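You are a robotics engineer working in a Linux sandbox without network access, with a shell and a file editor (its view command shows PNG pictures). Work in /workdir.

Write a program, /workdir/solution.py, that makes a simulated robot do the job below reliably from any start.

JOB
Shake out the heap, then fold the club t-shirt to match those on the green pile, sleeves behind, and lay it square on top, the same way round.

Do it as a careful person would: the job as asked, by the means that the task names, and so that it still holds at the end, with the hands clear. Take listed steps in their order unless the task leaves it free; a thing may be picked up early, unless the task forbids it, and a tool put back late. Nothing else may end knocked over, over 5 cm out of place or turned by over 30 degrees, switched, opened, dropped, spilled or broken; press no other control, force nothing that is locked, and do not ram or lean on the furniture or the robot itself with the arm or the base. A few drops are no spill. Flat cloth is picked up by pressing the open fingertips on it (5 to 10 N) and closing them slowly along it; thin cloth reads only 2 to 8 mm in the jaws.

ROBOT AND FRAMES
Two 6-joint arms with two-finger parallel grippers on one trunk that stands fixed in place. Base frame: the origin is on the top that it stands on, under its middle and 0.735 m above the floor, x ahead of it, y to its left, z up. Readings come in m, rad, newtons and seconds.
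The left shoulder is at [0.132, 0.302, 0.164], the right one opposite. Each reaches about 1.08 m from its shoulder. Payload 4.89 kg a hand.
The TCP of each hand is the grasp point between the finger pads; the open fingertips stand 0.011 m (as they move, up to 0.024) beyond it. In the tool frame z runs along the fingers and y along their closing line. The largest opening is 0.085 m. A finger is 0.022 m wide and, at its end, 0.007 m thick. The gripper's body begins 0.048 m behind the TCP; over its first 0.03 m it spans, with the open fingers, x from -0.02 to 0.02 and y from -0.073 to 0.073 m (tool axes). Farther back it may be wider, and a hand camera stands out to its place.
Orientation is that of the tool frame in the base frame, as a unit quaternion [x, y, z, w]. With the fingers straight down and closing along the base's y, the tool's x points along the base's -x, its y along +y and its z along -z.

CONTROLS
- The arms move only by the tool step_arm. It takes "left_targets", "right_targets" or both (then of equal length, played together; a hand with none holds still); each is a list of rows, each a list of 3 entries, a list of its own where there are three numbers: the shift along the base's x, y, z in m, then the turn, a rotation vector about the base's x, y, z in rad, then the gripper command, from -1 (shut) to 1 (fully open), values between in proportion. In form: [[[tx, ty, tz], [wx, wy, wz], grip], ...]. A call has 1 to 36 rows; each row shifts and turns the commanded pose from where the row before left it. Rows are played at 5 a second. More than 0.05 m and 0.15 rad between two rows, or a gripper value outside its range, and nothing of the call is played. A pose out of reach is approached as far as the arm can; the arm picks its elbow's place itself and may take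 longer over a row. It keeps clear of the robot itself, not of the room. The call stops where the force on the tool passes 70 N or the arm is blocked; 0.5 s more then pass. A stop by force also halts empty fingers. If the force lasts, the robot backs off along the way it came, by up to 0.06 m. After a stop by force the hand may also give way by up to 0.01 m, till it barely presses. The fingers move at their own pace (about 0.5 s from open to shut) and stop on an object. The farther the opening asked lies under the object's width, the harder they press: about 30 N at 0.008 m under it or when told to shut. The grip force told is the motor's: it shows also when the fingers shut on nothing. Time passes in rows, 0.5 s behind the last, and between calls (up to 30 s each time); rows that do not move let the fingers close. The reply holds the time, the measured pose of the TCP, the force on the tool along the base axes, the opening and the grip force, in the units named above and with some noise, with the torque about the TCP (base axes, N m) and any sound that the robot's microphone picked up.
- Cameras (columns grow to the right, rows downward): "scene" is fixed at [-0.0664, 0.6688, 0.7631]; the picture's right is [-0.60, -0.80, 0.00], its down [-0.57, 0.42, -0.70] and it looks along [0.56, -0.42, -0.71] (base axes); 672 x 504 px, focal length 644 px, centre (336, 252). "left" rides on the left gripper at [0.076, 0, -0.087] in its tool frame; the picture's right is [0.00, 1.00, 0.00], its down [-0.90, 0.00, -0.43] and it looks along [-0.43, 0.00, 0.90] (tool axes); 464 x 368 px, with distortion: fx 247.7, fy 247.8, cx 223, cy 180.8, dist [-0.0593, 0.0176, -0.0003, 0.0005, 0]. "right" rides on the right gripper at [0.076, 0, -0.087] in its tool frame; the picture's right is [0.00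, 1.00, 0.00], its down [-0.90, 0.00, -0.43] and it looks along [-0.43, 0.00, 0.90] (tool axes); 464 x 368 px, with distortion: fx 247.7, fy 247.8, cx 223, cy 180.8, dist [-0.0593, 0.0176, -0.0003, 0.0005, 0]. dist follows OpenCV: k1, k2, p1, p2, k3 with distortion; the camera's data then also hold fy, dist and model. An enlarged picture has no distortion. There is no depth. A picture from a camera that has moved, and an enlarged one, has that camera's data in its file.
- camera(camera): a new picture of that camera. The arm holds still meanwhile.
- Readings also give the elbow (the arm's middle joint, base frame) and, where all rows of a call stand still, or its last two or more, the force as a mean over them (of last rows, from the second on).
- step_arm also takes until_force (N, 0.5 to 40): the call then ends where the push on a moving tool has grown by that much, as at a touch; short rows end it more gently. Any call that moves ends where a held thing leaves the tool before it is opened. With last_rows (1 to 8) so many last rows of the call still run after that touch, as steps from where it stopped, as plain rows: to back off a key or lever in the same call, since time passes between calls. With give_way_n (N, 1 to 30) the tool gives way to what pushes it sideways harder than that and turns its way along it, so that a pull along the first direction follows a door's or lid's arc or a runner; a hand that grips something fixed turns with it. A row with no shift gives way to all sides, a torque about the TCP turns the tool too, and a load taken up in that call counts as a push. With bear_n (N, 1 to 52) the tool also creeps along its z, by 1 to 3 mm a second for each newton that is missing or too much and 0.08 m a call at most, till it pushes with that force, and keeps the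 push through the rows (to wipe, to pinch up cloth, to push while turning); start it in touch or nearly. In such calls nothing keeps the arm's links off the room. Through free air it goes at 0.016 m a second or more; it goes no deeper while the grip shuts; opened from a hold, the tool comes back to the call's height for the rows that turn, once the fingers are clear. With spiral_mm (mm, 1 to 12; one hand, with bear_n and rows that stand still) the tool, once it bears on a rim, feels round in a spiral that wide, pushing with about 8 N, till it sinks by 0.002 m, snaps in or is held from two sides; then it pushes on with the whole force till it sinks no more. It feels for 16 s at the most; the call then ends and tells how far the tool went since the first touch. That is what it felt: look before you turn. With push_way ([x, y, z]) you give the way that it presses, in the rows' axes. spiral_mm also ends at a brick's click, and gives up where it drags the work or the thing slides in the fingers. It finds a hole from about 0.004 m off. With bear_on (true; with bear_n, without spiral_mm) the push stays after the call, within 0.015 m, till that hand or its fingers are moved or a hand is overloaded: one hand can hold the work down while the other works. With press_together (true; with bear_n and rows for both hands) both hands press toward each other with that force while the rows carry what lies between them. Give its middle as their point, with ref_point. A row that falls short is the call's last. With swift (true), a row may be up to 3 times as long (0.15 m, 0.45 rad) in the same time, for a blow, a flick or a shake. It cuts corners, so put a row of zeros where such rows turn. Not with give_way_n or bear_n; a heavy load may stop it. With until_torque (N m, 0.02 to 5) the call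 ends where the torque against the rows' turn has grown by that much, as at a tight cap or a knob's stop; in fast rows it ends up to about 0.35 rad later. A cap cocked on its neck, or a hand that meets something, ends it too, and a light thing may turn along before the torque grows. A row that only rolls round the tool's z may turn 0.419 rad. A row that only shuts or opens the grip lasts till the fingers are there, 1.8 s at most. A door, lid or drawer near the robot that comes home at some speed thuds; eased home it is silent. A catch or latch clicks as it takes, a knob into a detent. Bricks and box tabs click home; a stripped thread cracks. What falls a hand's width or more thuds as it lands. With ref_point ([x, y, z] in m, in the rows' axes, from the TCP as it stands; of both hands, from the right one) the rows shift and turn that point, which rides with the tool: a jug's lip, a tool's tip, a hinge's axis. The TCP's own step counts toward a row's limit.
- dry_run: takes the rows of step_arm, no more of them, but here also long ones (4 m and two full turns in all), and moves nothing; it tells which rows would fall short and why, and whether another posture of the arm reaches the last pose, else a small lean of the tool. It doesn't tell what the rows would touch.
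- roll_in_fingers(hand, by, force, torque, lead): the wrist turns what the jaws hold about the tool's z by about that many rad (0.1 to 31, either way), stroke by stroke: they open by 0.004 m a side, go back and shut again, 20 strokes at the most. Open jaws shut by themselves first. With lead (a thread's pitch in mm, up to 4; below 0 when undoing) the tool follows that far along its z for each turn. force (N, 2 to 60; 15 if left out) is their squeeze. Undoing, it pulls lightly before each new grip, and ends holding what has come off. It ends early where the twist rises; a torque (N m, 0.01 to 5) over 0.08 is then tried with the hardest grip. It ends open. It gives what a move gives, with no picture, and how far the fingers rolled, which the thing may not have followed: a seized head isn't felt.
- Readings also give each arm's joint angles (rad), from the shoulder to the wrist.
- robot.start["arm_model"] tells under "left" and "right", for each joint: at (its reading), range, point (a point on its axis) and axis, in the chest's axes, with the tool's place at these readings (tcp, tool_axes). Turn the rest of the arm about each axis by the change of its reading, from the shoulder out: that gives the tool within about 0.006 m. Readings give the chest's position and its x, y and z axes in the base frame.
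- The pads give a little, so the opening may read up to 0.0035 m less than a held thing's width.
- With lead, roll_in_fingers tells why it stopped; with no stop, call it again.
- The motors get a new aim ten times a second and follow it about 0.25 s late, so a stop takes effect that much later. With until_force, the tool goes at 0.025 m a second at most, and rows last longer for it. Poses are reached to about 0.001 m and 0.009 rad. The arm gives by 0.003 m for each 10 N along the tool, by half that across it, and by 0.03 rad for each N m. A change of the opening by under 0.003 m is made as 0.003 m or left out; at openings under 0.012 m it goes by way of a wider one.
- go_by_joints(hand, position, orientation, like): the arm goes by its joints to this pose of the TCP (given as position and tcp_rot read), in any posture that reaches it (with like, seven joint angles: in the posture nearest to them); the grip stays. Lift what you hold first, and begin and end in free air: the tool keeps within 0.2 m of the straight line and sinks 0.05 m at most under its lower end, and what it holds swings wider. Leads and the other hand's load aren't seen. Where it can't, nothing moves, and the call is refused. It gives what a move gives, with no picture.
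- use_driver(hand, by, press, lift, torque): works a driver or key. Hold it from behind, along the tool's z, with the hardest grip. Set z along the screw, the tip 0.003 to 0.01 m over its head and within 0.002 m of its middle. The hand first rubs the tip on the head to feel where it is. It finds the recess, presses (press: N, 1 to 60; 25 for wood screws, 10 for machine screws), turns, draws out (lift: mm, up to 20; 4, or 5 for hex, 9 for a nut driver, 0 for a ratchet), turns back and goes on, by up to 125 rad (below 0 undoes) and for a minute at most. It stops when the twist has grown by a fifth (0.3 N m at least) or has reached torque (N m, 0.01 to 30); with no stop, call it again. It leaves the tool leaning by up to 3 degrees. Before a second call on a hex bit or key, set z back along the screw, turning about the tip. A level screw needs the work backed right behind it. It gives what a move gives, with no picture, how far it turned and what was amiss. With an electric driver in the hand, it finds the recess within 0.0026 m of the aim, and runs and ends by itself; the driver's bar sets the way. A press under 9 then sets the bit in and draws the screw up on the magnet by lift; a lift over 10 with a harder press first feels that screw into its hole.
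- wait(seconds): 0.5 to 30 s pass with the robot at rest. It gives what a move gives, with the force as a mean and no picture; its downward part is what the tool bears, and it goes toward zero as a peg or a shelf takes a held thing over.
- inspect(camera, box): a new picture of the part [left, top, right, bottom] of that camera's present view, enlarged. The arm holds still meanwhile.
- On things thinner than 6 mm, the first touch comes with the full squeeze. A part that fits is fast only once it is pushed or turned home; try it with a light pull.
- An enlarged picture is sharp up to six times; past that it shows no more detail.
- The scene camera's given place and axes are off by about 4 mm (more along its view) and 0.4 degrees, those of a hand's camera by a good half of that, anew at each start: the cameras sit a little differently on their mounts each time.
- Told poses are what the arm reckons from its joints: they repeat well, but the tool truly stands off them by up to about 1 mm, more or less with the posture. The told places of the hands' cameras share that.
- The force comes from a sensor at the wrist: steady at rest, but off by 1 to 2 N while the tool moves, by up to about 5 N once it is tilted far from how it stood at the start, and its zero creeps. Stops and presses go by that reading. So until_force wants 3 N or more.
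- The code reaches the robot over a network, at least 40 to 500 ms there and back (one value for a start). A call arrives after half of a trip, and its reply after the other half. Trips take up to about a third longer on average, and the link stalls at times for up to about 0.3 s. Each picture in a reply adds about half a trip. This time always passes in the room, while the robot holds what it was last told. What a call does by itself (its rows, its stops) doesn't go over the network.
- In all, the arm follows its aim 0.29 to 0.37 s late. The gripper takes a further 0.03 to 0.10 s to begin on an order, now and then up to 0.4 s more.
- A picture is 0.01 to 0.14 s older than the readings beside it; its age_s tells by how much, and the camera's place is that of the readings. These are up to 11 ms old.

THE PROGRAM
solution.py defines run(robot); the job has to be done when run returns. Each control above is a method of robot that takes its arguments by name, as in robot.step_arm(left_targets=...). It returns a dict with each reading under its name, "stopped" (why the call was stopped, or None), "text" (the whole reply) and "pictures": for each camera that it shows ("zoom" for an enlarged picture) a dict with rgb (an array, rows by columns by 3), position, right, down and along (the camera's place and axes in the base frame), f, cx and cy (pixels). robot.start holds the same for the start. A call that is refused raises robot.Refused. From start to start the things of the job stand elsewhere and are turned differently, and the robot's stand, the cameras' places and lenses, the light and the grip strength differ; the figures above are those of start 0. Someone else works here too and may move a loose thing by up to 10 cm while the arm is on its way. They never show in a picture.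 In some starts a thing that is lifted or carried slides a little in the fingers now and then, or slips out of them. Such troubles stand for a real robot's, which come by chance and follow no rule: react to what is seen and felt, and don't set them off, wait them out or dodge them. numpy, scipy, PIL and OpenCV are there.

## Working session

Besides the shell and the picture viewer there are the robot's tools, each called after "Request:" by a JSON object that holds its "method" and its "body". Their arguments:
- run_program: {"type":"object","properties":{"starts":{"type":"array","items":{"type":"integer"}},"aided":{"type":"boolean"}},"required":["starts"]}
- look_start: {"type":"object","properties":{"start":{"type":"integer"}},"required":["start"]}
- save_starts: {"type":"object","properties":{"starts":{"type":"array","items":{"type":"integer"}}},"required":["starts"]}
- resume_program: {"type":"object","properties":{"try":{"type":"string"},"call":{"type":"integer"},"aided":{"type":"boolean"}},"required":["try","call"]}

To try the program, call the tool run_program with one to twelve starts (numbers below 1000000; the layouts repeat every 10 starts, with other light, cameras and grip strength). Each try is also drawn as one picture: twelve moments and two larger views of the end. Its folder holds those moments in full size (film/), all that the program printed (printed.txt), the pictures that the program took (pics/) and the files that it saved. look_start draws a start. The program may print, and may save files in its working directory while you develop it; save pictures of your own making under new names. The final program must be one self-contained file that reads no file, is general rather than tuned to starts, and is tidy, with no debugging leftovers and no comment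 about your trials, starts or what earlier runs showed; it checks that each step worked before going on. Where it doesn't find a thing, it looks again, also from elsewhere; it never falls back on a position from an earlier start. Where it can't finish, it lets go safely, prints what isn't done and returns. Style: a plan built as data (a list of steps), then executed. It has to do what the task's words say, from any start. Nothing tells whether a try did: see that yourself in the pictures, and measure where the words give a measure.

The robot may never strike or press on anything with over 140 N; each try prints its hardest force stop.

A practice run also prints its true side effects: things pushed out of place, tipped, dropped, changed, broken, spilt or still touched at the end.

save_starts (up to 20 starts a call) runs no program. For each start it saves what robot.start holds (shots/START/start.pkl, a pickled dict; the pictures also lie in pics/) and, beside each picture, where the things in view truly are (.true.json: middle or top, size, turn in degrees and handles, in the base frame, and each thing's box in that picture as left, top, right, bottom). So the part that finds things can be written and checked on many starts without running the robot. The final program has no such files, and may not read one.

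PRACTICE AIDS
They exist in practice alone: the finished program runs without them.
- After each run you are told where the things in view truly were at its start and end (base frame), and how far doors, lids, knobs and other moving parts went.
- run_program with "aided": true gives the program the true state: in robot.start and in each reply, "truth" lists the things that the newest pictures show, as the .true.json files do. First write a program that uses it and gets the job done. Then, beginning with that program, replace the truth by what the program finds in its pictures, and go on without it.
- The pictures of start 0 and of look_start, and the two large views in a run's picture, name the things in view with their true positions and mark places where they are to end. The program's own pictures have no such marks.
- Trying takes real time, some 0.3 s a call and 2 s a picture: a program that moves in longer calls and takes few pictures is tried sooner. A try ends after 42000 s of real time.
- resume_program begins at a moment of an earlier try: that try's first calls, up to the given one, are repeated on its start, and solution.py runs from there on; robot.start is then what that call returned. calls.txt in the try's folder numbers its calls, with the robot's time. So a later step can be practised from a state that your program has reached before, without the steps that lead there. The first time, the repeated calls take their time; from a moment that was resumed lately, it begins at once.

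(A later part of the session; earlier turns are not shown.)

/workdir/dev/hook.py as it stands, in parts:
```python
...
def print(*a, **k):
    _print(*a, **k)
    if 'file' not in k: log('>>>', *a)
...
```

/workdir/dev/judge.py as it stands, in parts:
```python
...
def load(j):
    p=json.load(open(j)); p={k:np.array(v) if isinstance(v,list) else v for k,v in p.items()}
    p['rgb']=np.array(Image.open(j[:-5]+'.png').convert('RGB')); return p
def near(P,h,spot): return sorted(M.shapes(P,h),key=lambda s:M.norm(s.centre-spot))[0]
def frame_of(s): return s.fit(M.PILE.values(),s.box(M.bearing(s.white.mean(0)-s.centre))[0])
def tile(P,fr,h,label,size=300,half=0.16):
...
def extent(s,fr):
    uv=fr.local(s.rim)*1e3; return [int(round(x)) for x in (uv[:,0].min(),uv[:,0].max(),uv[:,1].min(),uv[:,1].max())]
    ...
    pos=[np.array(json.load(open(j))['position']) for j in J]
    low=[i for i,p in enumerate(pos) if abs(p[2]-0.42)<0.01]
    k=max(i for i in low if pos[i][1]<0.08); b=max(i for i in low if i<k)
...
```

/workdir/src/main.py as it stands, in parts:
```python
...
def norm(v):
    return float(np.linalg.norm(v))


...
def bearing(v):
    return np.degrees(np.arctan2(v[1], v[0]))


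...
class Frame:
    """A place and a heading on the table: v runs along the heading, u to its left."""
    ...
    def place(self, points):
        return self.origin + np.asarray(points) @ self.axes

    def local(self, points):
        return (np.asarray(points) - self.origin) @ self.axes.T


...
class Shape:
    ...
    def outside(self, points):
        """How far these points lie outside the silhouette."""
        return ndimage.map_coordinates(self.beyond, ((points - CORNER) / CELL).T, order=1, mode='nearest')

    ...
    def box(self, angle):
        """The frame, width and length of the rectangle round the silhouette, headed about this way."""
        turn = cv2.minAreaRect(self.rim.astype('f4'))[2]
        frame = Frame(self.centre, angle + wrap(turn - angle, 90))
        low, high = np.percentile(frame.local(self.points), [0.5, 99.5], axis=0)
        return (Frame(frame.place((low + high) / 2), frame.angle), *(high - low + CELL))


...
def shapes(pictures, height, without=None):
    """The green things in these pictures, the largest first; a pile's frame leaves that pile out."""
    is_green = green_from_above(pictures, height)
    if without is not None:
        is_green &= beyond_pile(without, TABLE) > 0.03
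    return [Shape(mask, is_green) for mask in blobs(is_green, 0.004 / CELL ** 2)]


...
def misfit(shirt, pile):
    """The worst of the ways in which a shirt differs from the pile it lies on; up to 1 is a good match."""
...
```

View /workdir/m.png

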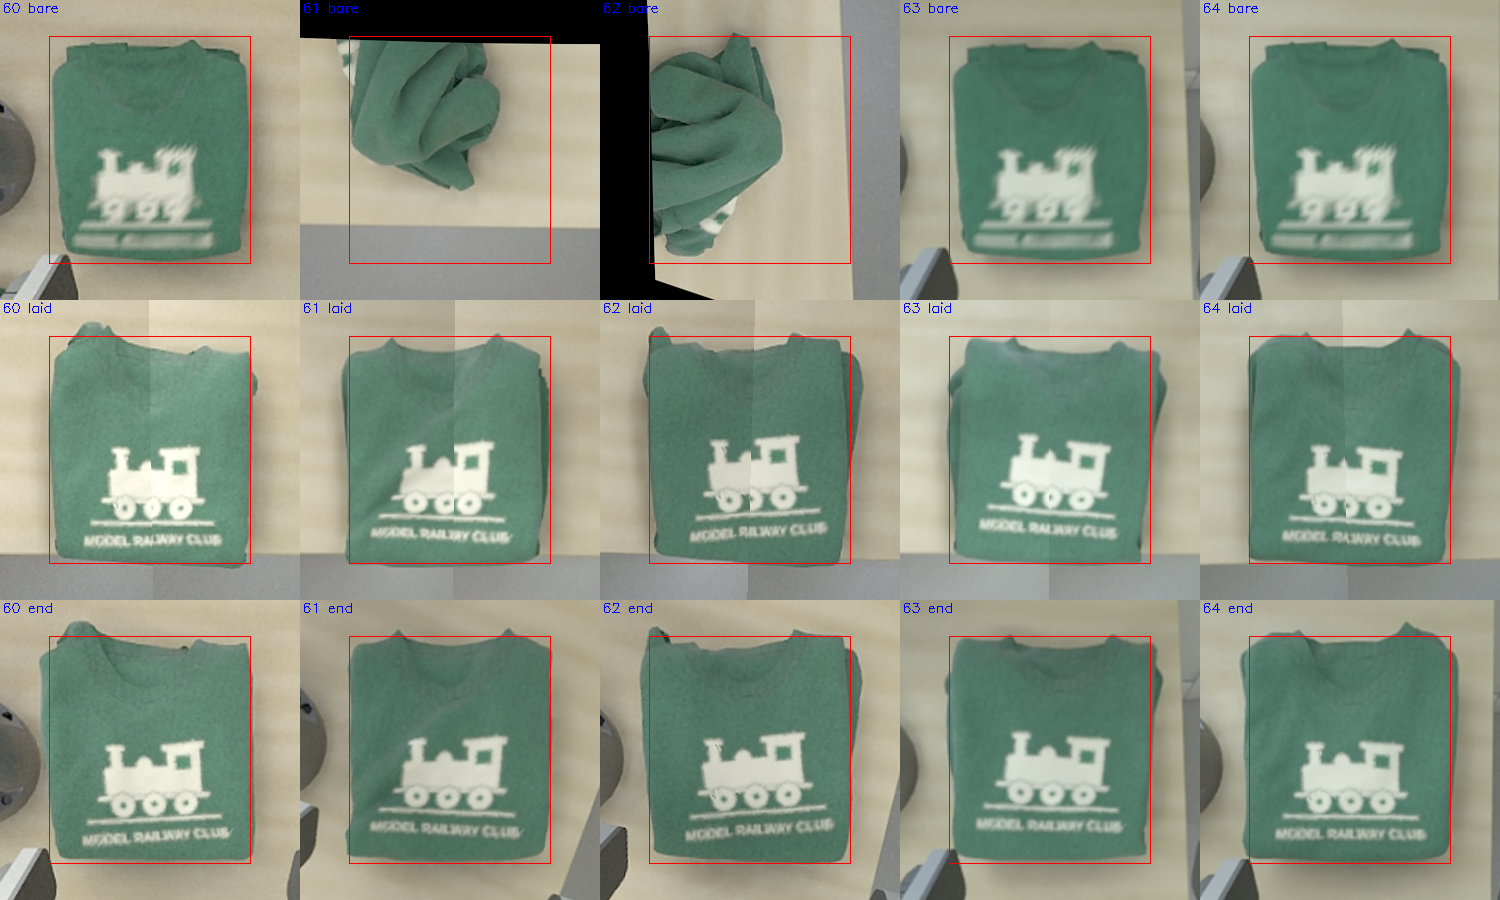

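View /workdir/m2.png

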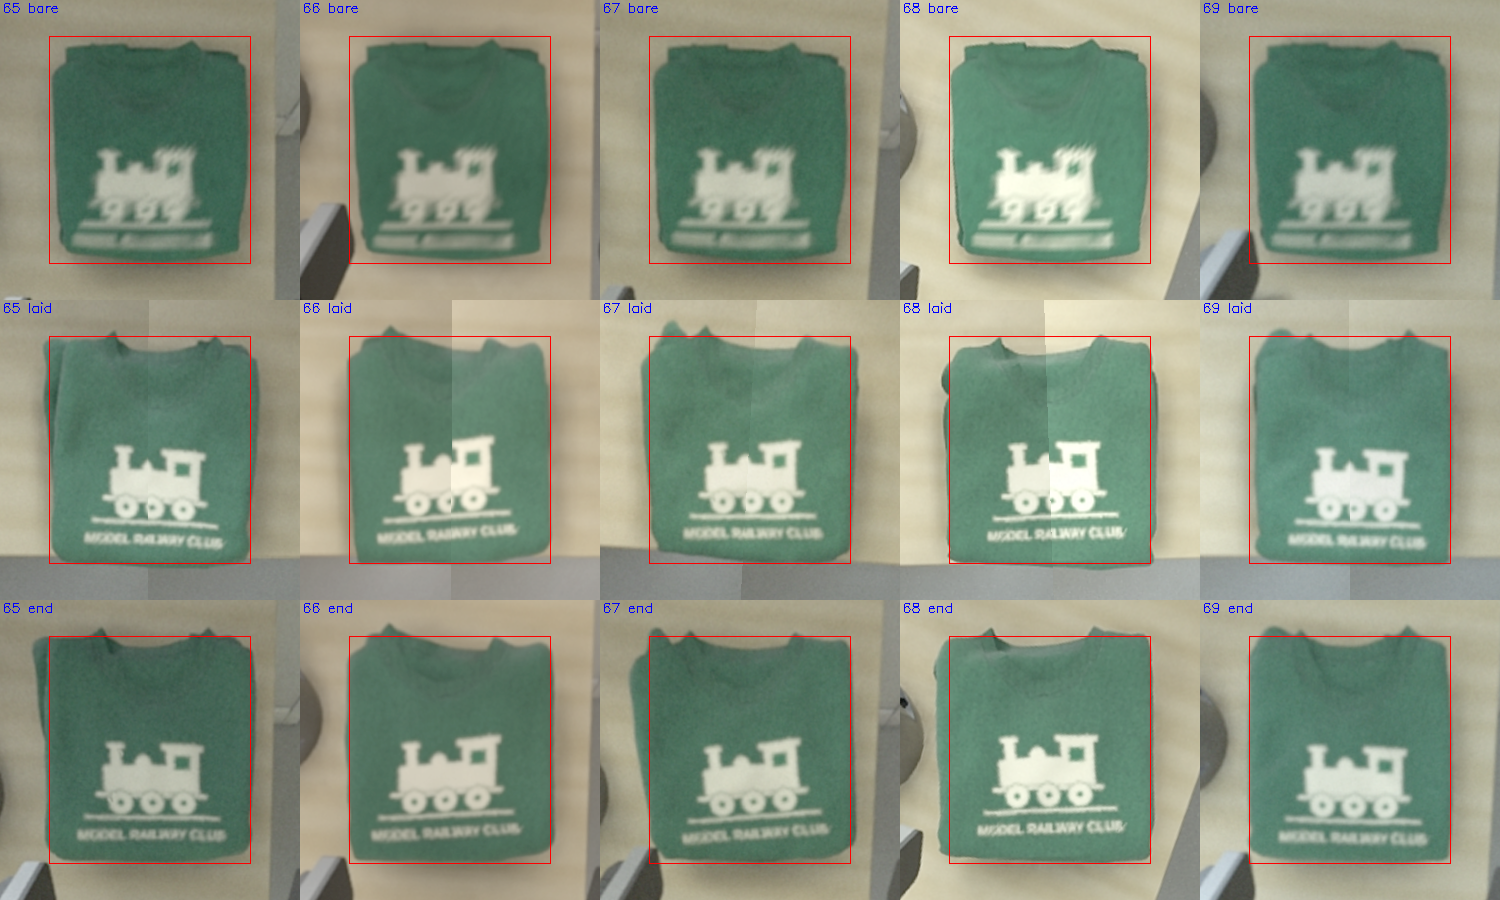

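```bash
cd /workdir && sed -i 's/low=\[i for i,p in enumerate(pos) if abs(p\[2\]-0.42)<0.01\]/low=[i for i,p in enumerate(pos) if i and abs(p[2]-0.42)<0.01]/' dev/judge.py && python3 dev/judge.py 037 | sed 's/.*| end/end/' && cat > dev/lays.py <<'EOF'
# lays.py RUN START... -> every lay on the pile of these tries, with the terms of misfit; montage m1.png
import sys,glob,json,numpy as np,cv2
src=open('/workdir/dev/judge.py').read().split('rows=[[]')[0]; exec(src)
tiles=[]
for n in sys.argv[2:]:
    d=f'/workdir/runs/{sys.argv[1]}_start{n}'
    J=sorted((j for j in glob.glob(d+'/pics/*_left.json') if 'true' not in j),key=lambda j:int(j.split('/')[-1].split('_')[0]))
    pos=[np.array(json.load(open(j))['position']) for j in J]
    low=[i for i,p in enumerate(pos) if i and abs(p[2]-0.42)<0.01]
    for k in [i for i in low if pos[i][1]<0.08 and i+1 in low and abs(pos[i+1][1]-pos[i][1]-0.2)<0.01]:
        b=max(i for i in low if i<k); sb=near([load(J[b])],0.025,[0.35,0.15]); fr=frame_of(sb)
        laid=[load(J[k]),load(J[k+1])]; s=near(laid,0.05,fr.origin)
        w=fr.local(s.white); w=w[np.all(abs(w-M.PRINT_PLACE)<[0.095,0.085],axis=1)]
        hv=[w[abs(w[:,0]-u)<0.02,1] for u in (-0.045,0.045)]
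        sk=M.bearing([0.09,np.percentile(hv[1],96)-np.percentile(hv[0],96)]) if min(map(len,hv)) else np.nan
        print(n,k,'misfit %.2f'%M.misfit(s,fr),extent(s,fr),'print',np.round(w.mean(0)*1e3),'area %.4f'%(len(w)*4e-6),'skew %.1f'%sk)
        tiles.append(tile(laid,fr,0.05,f'{n}@{k} %.2f'%M.misfit(s,fr),size=340,half=0.18))
while len(tiles)%4: tiles.append(tiles[0]*0)
cv2.imwrite('/workdir/m1.png',np.vstack([np.hstack(tiles[i:i+4]) for i in range(0,len(tiles),4)])[...,::-1])
EOF
python3 dev/lays.py 037 64 68; ls runs/037_start67 runs/037_start67/film
```

```text
end [-116, 111, -133, 116] moved 1 mm 0.1 deg
end [-110, 107, -125, 118] moved 7 mm 2.2 deg
end [-116, 118, -128, 121] moved 3 mm 0.6 deg
end [-110, 119, -119, 117] moved 2 mm 0.2 deg
end [-116, 114, -133, 120] moved 1 mm 0.3 deg
end [-123, 112, -125, 119] moved 2 mm 1.2 deg
end [-109, 110, -128, 119] moved 5 mm 1.1 deg
end [-128, 112, -127, 118] moved 4 mm -1.3 deg
end [-121, 110, -126, 120] moved 2 mm 0.2 deg
end [-108, 109, -128, 120] moved 3 mm 0.5 deg
64 30 misfit 1.06 [-124, 111, -127, 122] print [-1. 56.] area 0.0086 skew -2.1
64 67 misfit 1.64 [-132, 114, -125, 121] print [ 3. 44.] area 0.0085 skew 4.2
64 87 misfit 3.12 [-150, 124, -127, 126] print [11. 45.] area 0.0087 skew 5.7
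64 110 misfit 0.53 [-108, 117, -126, 125] print [ 3. 51.] area 0.0084 skew 1.6
68 35 misfit 1.05 [-114, 120, -123, 127] print [ 2. 51.] area 0.0088 skew -2.2
68 55 misfit 1.41 [-122, 120, -114, 125] print [-8. 51.] area 0.0086 skew -2.6
68 95 misfit 1.49 [-130, 114, -112, 124] print [ 2. 48.] area 0.0089 skew -0.7
68 123 misfit 0.68 [-114, 114, -118, 127] print [ 5. 46.] area 0.0090 skew -1.8
runs/037_start67:
calls.txt
film
film.png
pics
printed.txt
solution.py

runs/037_start67/film:
00_0s.png
01_33s.png
02_56s.png
03_94s.png
04_125s.png
05_158s.png
06_194s.png
07_246s.png
08_306s.png
09_388s.png
10_459s.png
11_541s.png
```

View /workdir/m1.png

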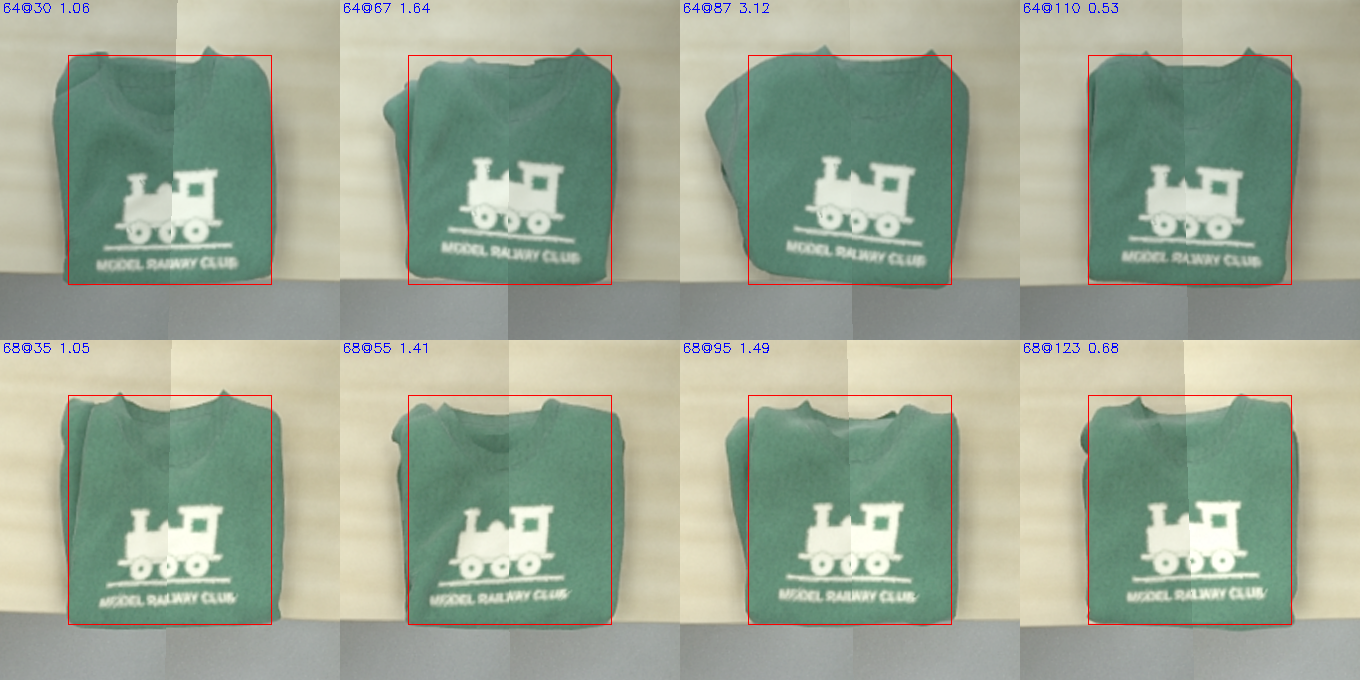

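View /workdir/runs/037_start67/film.png

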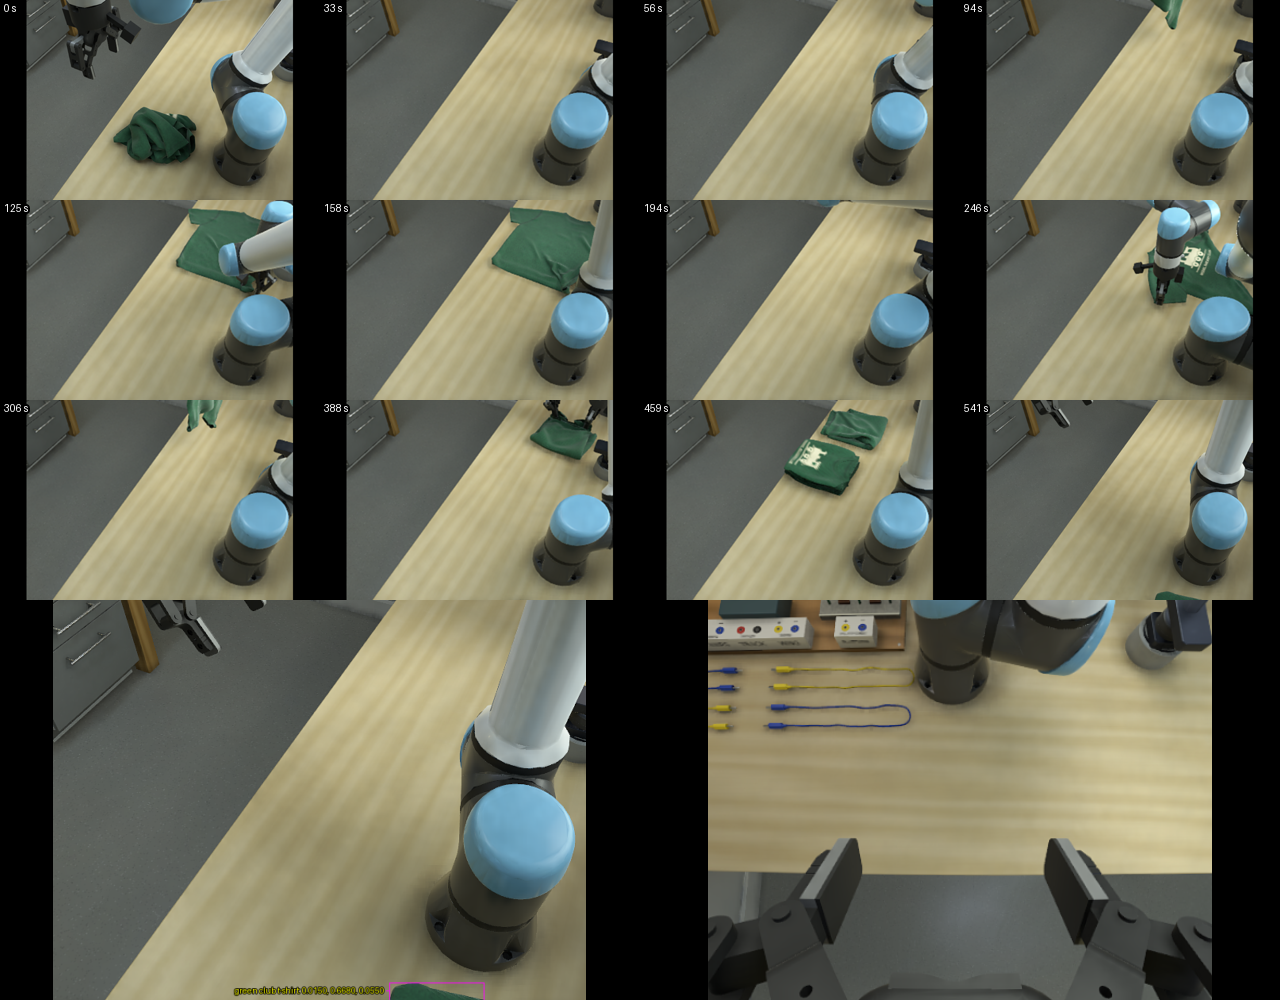

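```bash
cd /workdir && cat > dev/after.py <<'EOF'
# after.py RUN -> single views of the stacked pile from just after the lay until the end
import sys,glob,json,numpy as np,cv2
src=open('/workdir/dev/judge.py').read().split('rows=[[]')[0]; exec(src)
rows=[]
for d in sorted(glob.glob(f'/workdir/runs/{sys.argv[1]}_start*')):
    n=d.split('start')[1]
    J=sorted((j for j in glob.glob(d+'/pics/*_left.json') if 'true' not in j),key=lambda j:int(j.split('/')[-1].split('_')[0]))
    pos=[np.array(json.load(open(j))['position']) for j in J]
    low=[i for i,p in enumerate(pos) if i and abs(p[2]-0.42)<0.01]
    k=max(i for i in low if pos[i][1]<0.08); out=[]; t=[]
    b=max(i for i in low if i<k); fr0=frame_of(near([load(J[b])],0.025,[0.35,0.15]))
    for i in [i for i in low if i>=k]:
        P=[load(J[i])]; s=near(P,0.05,pos[i][:2]-[0.12,0.03]); fr=fr0 if i<k+3 else frame_of(s); e=extent(s,fr)
        out.append(f'{e[0]}..{e[1]} ({e[1]-e[0]})'); t.append(tile(P,fr,0.05,f'{n} view {i-k}'))
    print(n,' | '.join(out))
    if n in sys.argv[2:]: rows.append(np.hstack([t[0],t[1],t[2],t[3],t[-1]]))
cv2.imwrite('/workdir/m1.png',np.vstack(rows)[...,::-1])
EOF
python3 dev/after.py 037 65 67 60
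```

```text
60 -107..119 (226) | -117..111 (228) | -113..111 (224) | -116..112 (228) | -116..110 (226) | -116..111 (227) | -116..111 (227) | -116..111 (227)
61 -114..101 (215) | -119..106 (225) | -117..102 (219) | -112..109 (221) | -110..108 (218) | -109..107 (216) | -110..107 (217) | -110..107 (217)
62 -112..116 (228) | -122..118 (240) | -118..117 (235) | -117..118 (235) | -116..118 (234) | -117..117 (234) | -116..117 (233) | -116..118 (234)
63 -108..124 (232) | -107..122 (229) | -106..122 (228) | -110..117 (227) | -110..118 (228) | -111..119 (230) | -110..119 (229) | -110..119 (229)
64 -108..123 (231) | -118..117 (235) | -114..117 (231) | -115..115 (230) | -116..114 (230) | -115..115 (230) | -116..114 (230) | -116..114 (230)
65 -112..124 (236) | -116..114 (230) | -114..118 (232) | -123..112 (235) | -123..112 (235) | -122..113 (235) | -123..112 (235) | -123..112 (235)
66 -107..117 (224) | -115..107 (222) | -111..109 (220) | -110..109 (219) | -109..110 (219) | -110..110 (220) | -109..110 (219) | -109..110 (219)
67 -115..124 (239) | -122..114 (236) | -119..117 (236) | -127..111 (238) | -126..112 (238) | -127..111 (238) | -127..111 (238) | -128..112 (240)
68 -114..120 (234) | -118..114 (232) | -114..114 (228) | -122..110 (232) | -121..110 (231) | -122..110 (232) | -117..120 (237) | -121..110 (231)
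69 -101..118 (219) | -107..108 (215) | -105..112 (217) | -108..108 (216) | -108..108 (216) | -108..108 (216) | -108..109 (217) | -108..109 (217)
```

View /workdir/m1.png

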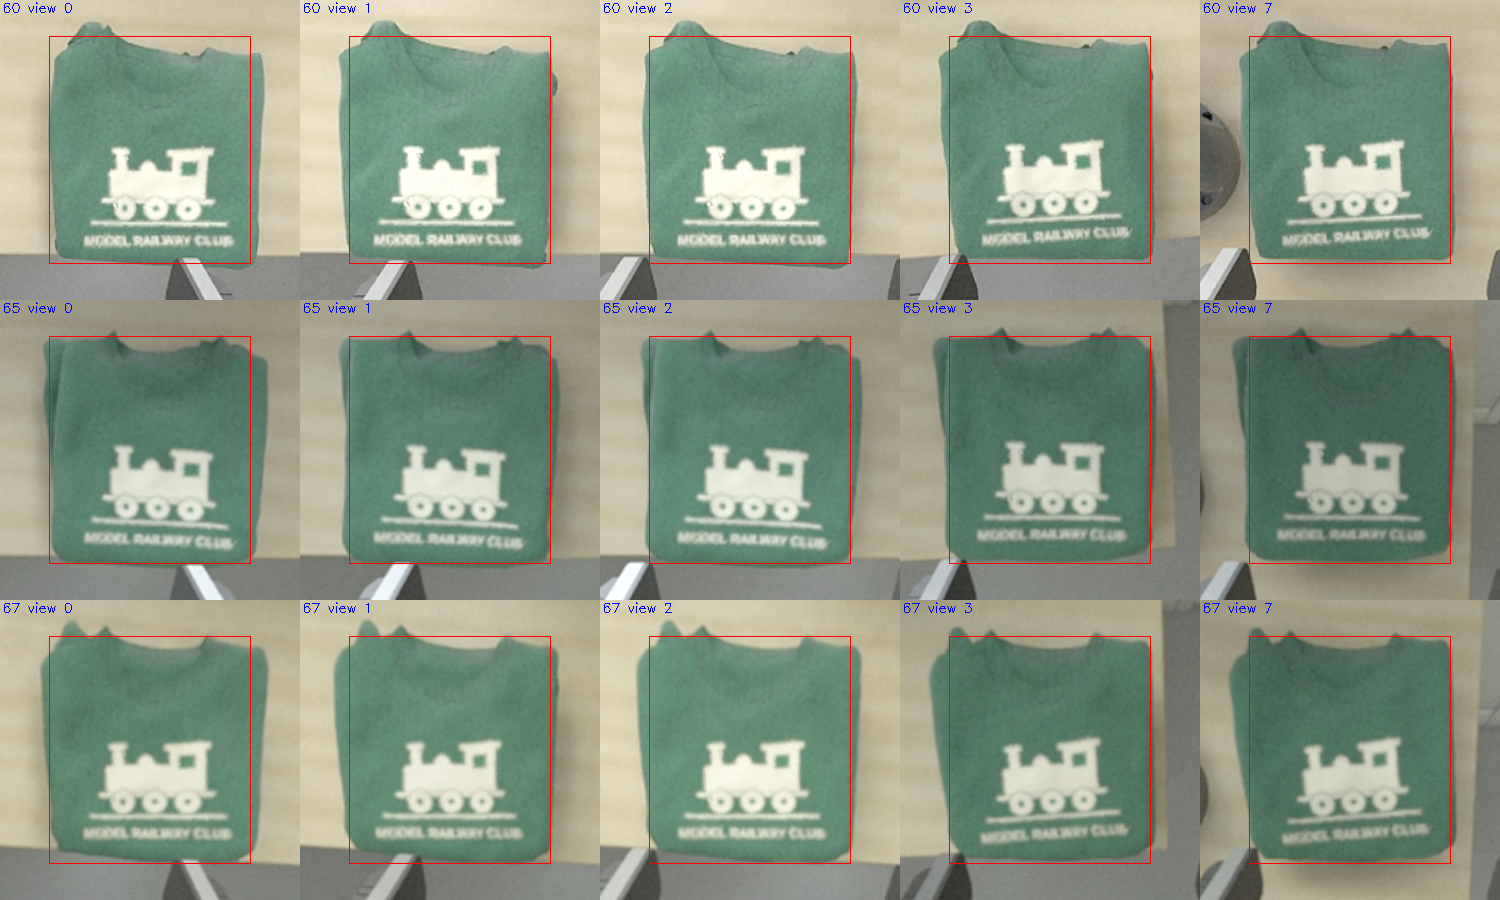

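```bash
cd /workdir && cat > dev/stick.py <<'EOF'
# stick.py RUN -> how far the outline sticks out beyond the shirt's own edges, by several readings
import sys,glob,json,numpy as np,cv2
from scipy import ndimage
src=open('/workdir/dev/judge.py').read().split('rows=[[]')[0]; exec(src)
def readings(s,fr):
    best=None
    for a in np.arange(-6,6.1,0.5):
        f=M.Frame(fr.origin,fr.angle+a); uv=f.local(s.points); lo,hi=np.percentile(uv,[2,98],axis=0)
        if best is None or np.prod(hi-lo)<best[0]: best=(np.prod(hi-lo),f,uv,lo,hi,a)
    _,f,uv,lo,hi,a=best
    pct=np.r_[lo-uv.min(0),uv.max(0)-hi][[0,2,1,3]]
    med=[]
    for ax,sg in ((0,-1),(0,1),(1,-1),(1,1)):
        o=uv[:,1-ax]; prof=[np.max(sg*uv[abs(o-t)<0.003,ax]) for t in np.linspace(lo[1-ax]+0.01,hi[1-ax]-0.01,40)]
        med.append(np.max(sg*uv[:,ax])-np.median(prof))
    g=np.arange(-0.16,0.16,0.002); U,V=np.meshgrid(g,g,indexing='ij')
    m=(s.outside(f.place(np.c_[U.ravel(),V.ravel()]))<0).reshape(U.shape)
    op=ndimage.binary_opening(m,np.ones((40,40))); d=ndimage.distance_transform_edt(~op)[m].max()*2
    fill=s.area/np.prod(cv2.minAreaRect(s.rim.astype('f4'))[1]+np.array(0.002))
    return 'turn %4.1f  beyond median edge %s  beyond 2%% %s  beyond 8cm body %2.0f  fill %.2f'%(a,np.round(np.array(med)*1e3).astype(int),np.round(pct*1e3).astype(int),d,fill)
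if __name__=='__main__':
  for d in sorted(glob.glob(f'/workdir/runs/{sys.argv[1]}_start*')):
    n=d.split('start')[1]
    J=sorted((j for j in glob.glob(d+'/pics/*_left.json') if 'true' not in j),key=lambda j:int(j.split('/')[-1].split('_')[0]))
    pos=[np.array(json.load(open(j))['position']) for j in J]
    low=[i for i,p in enumerate(pos) if i and abs(p[2]-0.42)<0.01]
    k=max(i for i in low if pos[i][1]<0.08); b=max(i for i in low if i<k)
    sb=near([load(J[b])],0.03,[0.35,0.15]); fr=frame_of(sb)
    sl=near([load(J[k]),load(J[k+1])],0.05,fr.origin)
    if n[-1] in '05': print(n,'PILE ',readings(sb,fr))
    print(n,'shirt',readings(sl,fr))
EOF
python3 dev/stick.py 037; echo "(sides: right, left, collar, fold)"
```

```text
60 PILE  turn  0.5  beyond median edge [4 2 6 4]  beyond 2% [ 8  8 10  8]  beyond 8cm body  6  fill 0.91
60 shirt turn -3.0  beyond median edge [ 5  2 21  2]  beyond 2% [10  6 21  7]  beyond 8cm body 22  fill 0.87
61 shirt turn  1.5  beyond median edge [ 4  5 11  1]  beyond 2% [ 7  9 15  6]  beyond 8cm body 14  fill 0.90
62 shirt turn  0.0  beyond median edge [ 7 10 17  5]  beyond 2% [10 13 18 10]  beyond 8cm body 28  fill 0.86
63 shirt turn  0.0  beyond median edge [ 4 14 10  2]  beyond 2% [10 16 13  6]  beyond 8cm body 14  fill 0.87
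64 shirt turn -2.0  beyond median edge [ 6  3 13  3]  beyond 2% [10  9 18  8]  beyond 8cm body 18  fill 0.89
65 PILE  turn  1.5  beyond median edge [3 3 5 4]  beyond 2% [ 8  8 10  9]  beyond 8cm body  8  fill 0.90
65 shirt turn  0.5  beyond median edge [ 8  3 11  2]  beyond 2% [10  8 15  6]  beyond 8cm body 14  fill 0.90
66 shirt turn -5.5  beyond median edge [ 3  6 15  3]  beyond 2% [ 8  9 19  8]  beyond 8cm body 18  fill 0.88
67 shirt turn -1.5  beyond median edge [ 6  3 21  3]  beyond 2% [10  7 23  8]  beyond 8cm body 24  fill 0.87
68 shirt turn -2.5  beyond median edge [4 2 8 4]  beyond 2% [ 8  7 14  9]  beyond 8cm body 20  fill 0.90
69 shirt turn  1.0  beyond median edge [ 0  2 11  2]  beyond 2% [ 4  6 16  6]  beyond 8cm body 20  fill 0.92
(sides: right, left, collar, fold)
```

```bash
cd /workdir && cat > dev/chain.py <<'EOF'
# chain.py RUN -> for every lay: one side in | strip | folded | set aside | laid ; montages m.png m1.png m2.png
import sys,glob,json,numpy as np,cv2
src=open('/workdir/dev/judge.py').read().split('rows=[[]')[0]; exec(src)
cols=[]
for d in sorted(glob.glob(f'/workdir/runs/{sys.argv[1]}_start*')):
    n=d.split('start')[1]; num=lambda j:int(j.split('/')[-1].split('_')[0])
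    J=sorted((j for j in glob.glob(d+'/pics/*_left.json') if 'true' not in j),key=num)
    R=sorted((j for j in glob.glob(d+'/pics/*_right.json') if 'true' not in j),key=num)
    pos=[np.array(json.load(open(j))['position']) for j in J]
    low=[i for i,p in enumerate(pos) if i and abs(p[2]-0.42)<0.01]
    ov=[i for i,p in enumerate(pos) if np.linalg.norm(p-[0.4,0.17,0.5])<0.02]
    pair=lambda i:[load(J[i]),load(min((r for r in R if num(r)>=num(J[i])),key=num))]
    for k in [i for i in low if pos[i][1]<0.08 and i+1 in low and abs(pos[i+1][1]-pos[i][1]-0.2)<0.01]:
        b=max(i for i in low if i<k); fr=frame_of(near([load(J[b])],0.025,[0.35,0.15]))
        laid=[load(J[k]),load(J[k+1])]; s=near(laid,0.05,fr.origin)
        o=[i for i in ov if i<k]
        P=pair(o[-2]); sa=near(P,0.012,M.WAITING_SPOT); fa,w,l=sa.box(0)
        Ps=pair(o[-4]); ss=M.shapes(Ps,0.008)[0]; f0,ws,ls=ss.box(90)
        Pf=pair(o[-3]); sf=M.shapes(Pf,0.012)[0]
        ang=90 if sf.centre[1]>ss.centre[1] else -90
        ff,wf,lf=sf.box(ang); fs=ss.box(ang)[0]
        e=extent(s,fr)
        print(n,k,'collar toward',ang,'strip %.0f x %.0f folded %.0f x %.0f aside %.0f x %.0f turn %.0f'%(ws*1e3,ls*1e3,wf*1e3,lf*1e3,w*1e3,l*1e3,fa.angle),'laid',e,e[1]-e[0],'misfit %.2f'%M.misfit(s,fr))
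        flip=lambda t:np.ascontiguousarray(t[::-1])
        cols.append(np.vstack([flip(tile(Ps,fs,0.008,'',size=260,half=0.26)),flip(tile(Pf,ff,0.012,'',size=260)),flip(tile(P,fa,0.012,'',size=260)),tile(laid,fr,0.05,f'{n}@{k} {ang} %.2f'%M.misfit(s,fr),size=260)]))
for name,i in (('m.png',0),('m1.png',6),('m2.png',12)):
    if cols[i:i+6]: cv2.imwrite('/workdir/'+name,np.hstack(cols[i:i+6])[...,::-1])
EOF
python3 dev/chain.py 037
```

```text
60 18 collar toward -90 strip 207 x 470 folded 209 x 246 aside 205 x 252 turn -4 laid [-107, 111, -132, 126] 218 misfit 0.56
61 63 collar toward 90 strip 207 x 460 folded 207 x 240 aside 204 x 240 turn 0 laid [-114, 106, -118, 124] 220 misfit 0.72
62 16 collar toward -90 strip 200 x 460 folded 204 x 247 aside 202 x 254 turn -3 laid [-112, 118, -127, 125] 230 misfit 0.79
63 41 collar toward 90 strip 198 x 460 folded 204 x 237 aside 197 x 237 turn -3 laid [-108, 122, -117, 122] 230 misfit 0.82
64 30 collar toward 90 strip 223 x 463 folded 222 x 247 aside 220 x 250 turn -3 laid [-124, 111, -127, 122] 235 misfit 1.06
64 67 collar toward -90 strip 210 x 461 folded 216 x 245 aside 210 x 243 turn -3 laid [-132, 114, -125, 121] 246 misfit 1.64
64 87 collar toward -90 strip 219 x 464 folded 225 x 247 aside 216 x 254 turn -4 laid [-150, 124, -127, 126] 274 misfit 3.12
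64 110 collar toward -90 strip 213 x 464 folded 216 x 243 aside 212 x 244 turn -3 laid [-108, 117, -126, 125] 225 misfit 0.53
65 20 collar toward -90 strip 208 x 466 folded 212 x 242 aside 208 x 244 turn -6 laid [-112, 114, -123, 124] 226 misfit 0.59
66 29 collar toward 90 strip 207 x 463 folded 207 x 237 aside 208 x 242 turn -3 laid [-107, 107, -128, 120] 214 misfit 0.78
67 28 collar toward -90 strip 214 x 465 folded 215 x 242 aside 212 x 242 turn 0 laid [-115, 114, -134, 120] 229 misfit 0.70
68 35 collar toward 90 strip 224 x 464 folded 222 x 241 aside 221 x 239 turn 4 laid [-114, 120, -123, 127] 234 misfit 1.05
68 55 collar toward 90 strip 224 x 466 folded 223 x 236 aside 228 x 237 turn 1 laid [-122, 120, -114, 125] 242 misfit 1.41
68 95 collar toward 90 strip 221 x 461 folded 222 x 236 aside 228 x 236 turn 0 laid [-130, 114, -112, 124] 244 misfit 1.49
68 123 collar toward -90 strip 218 x 470 folded 217 x 241 aside 215 x 240 turn -5 laid [-114, 114, -118, 127] 228 misfit 0.68
69 18 collar toward -90 strip 208 x 468 folded 207 x 243 aside 210 x 244 turn 0 laid [-101, 108, -127, 124] 209 misfit 0.53
```

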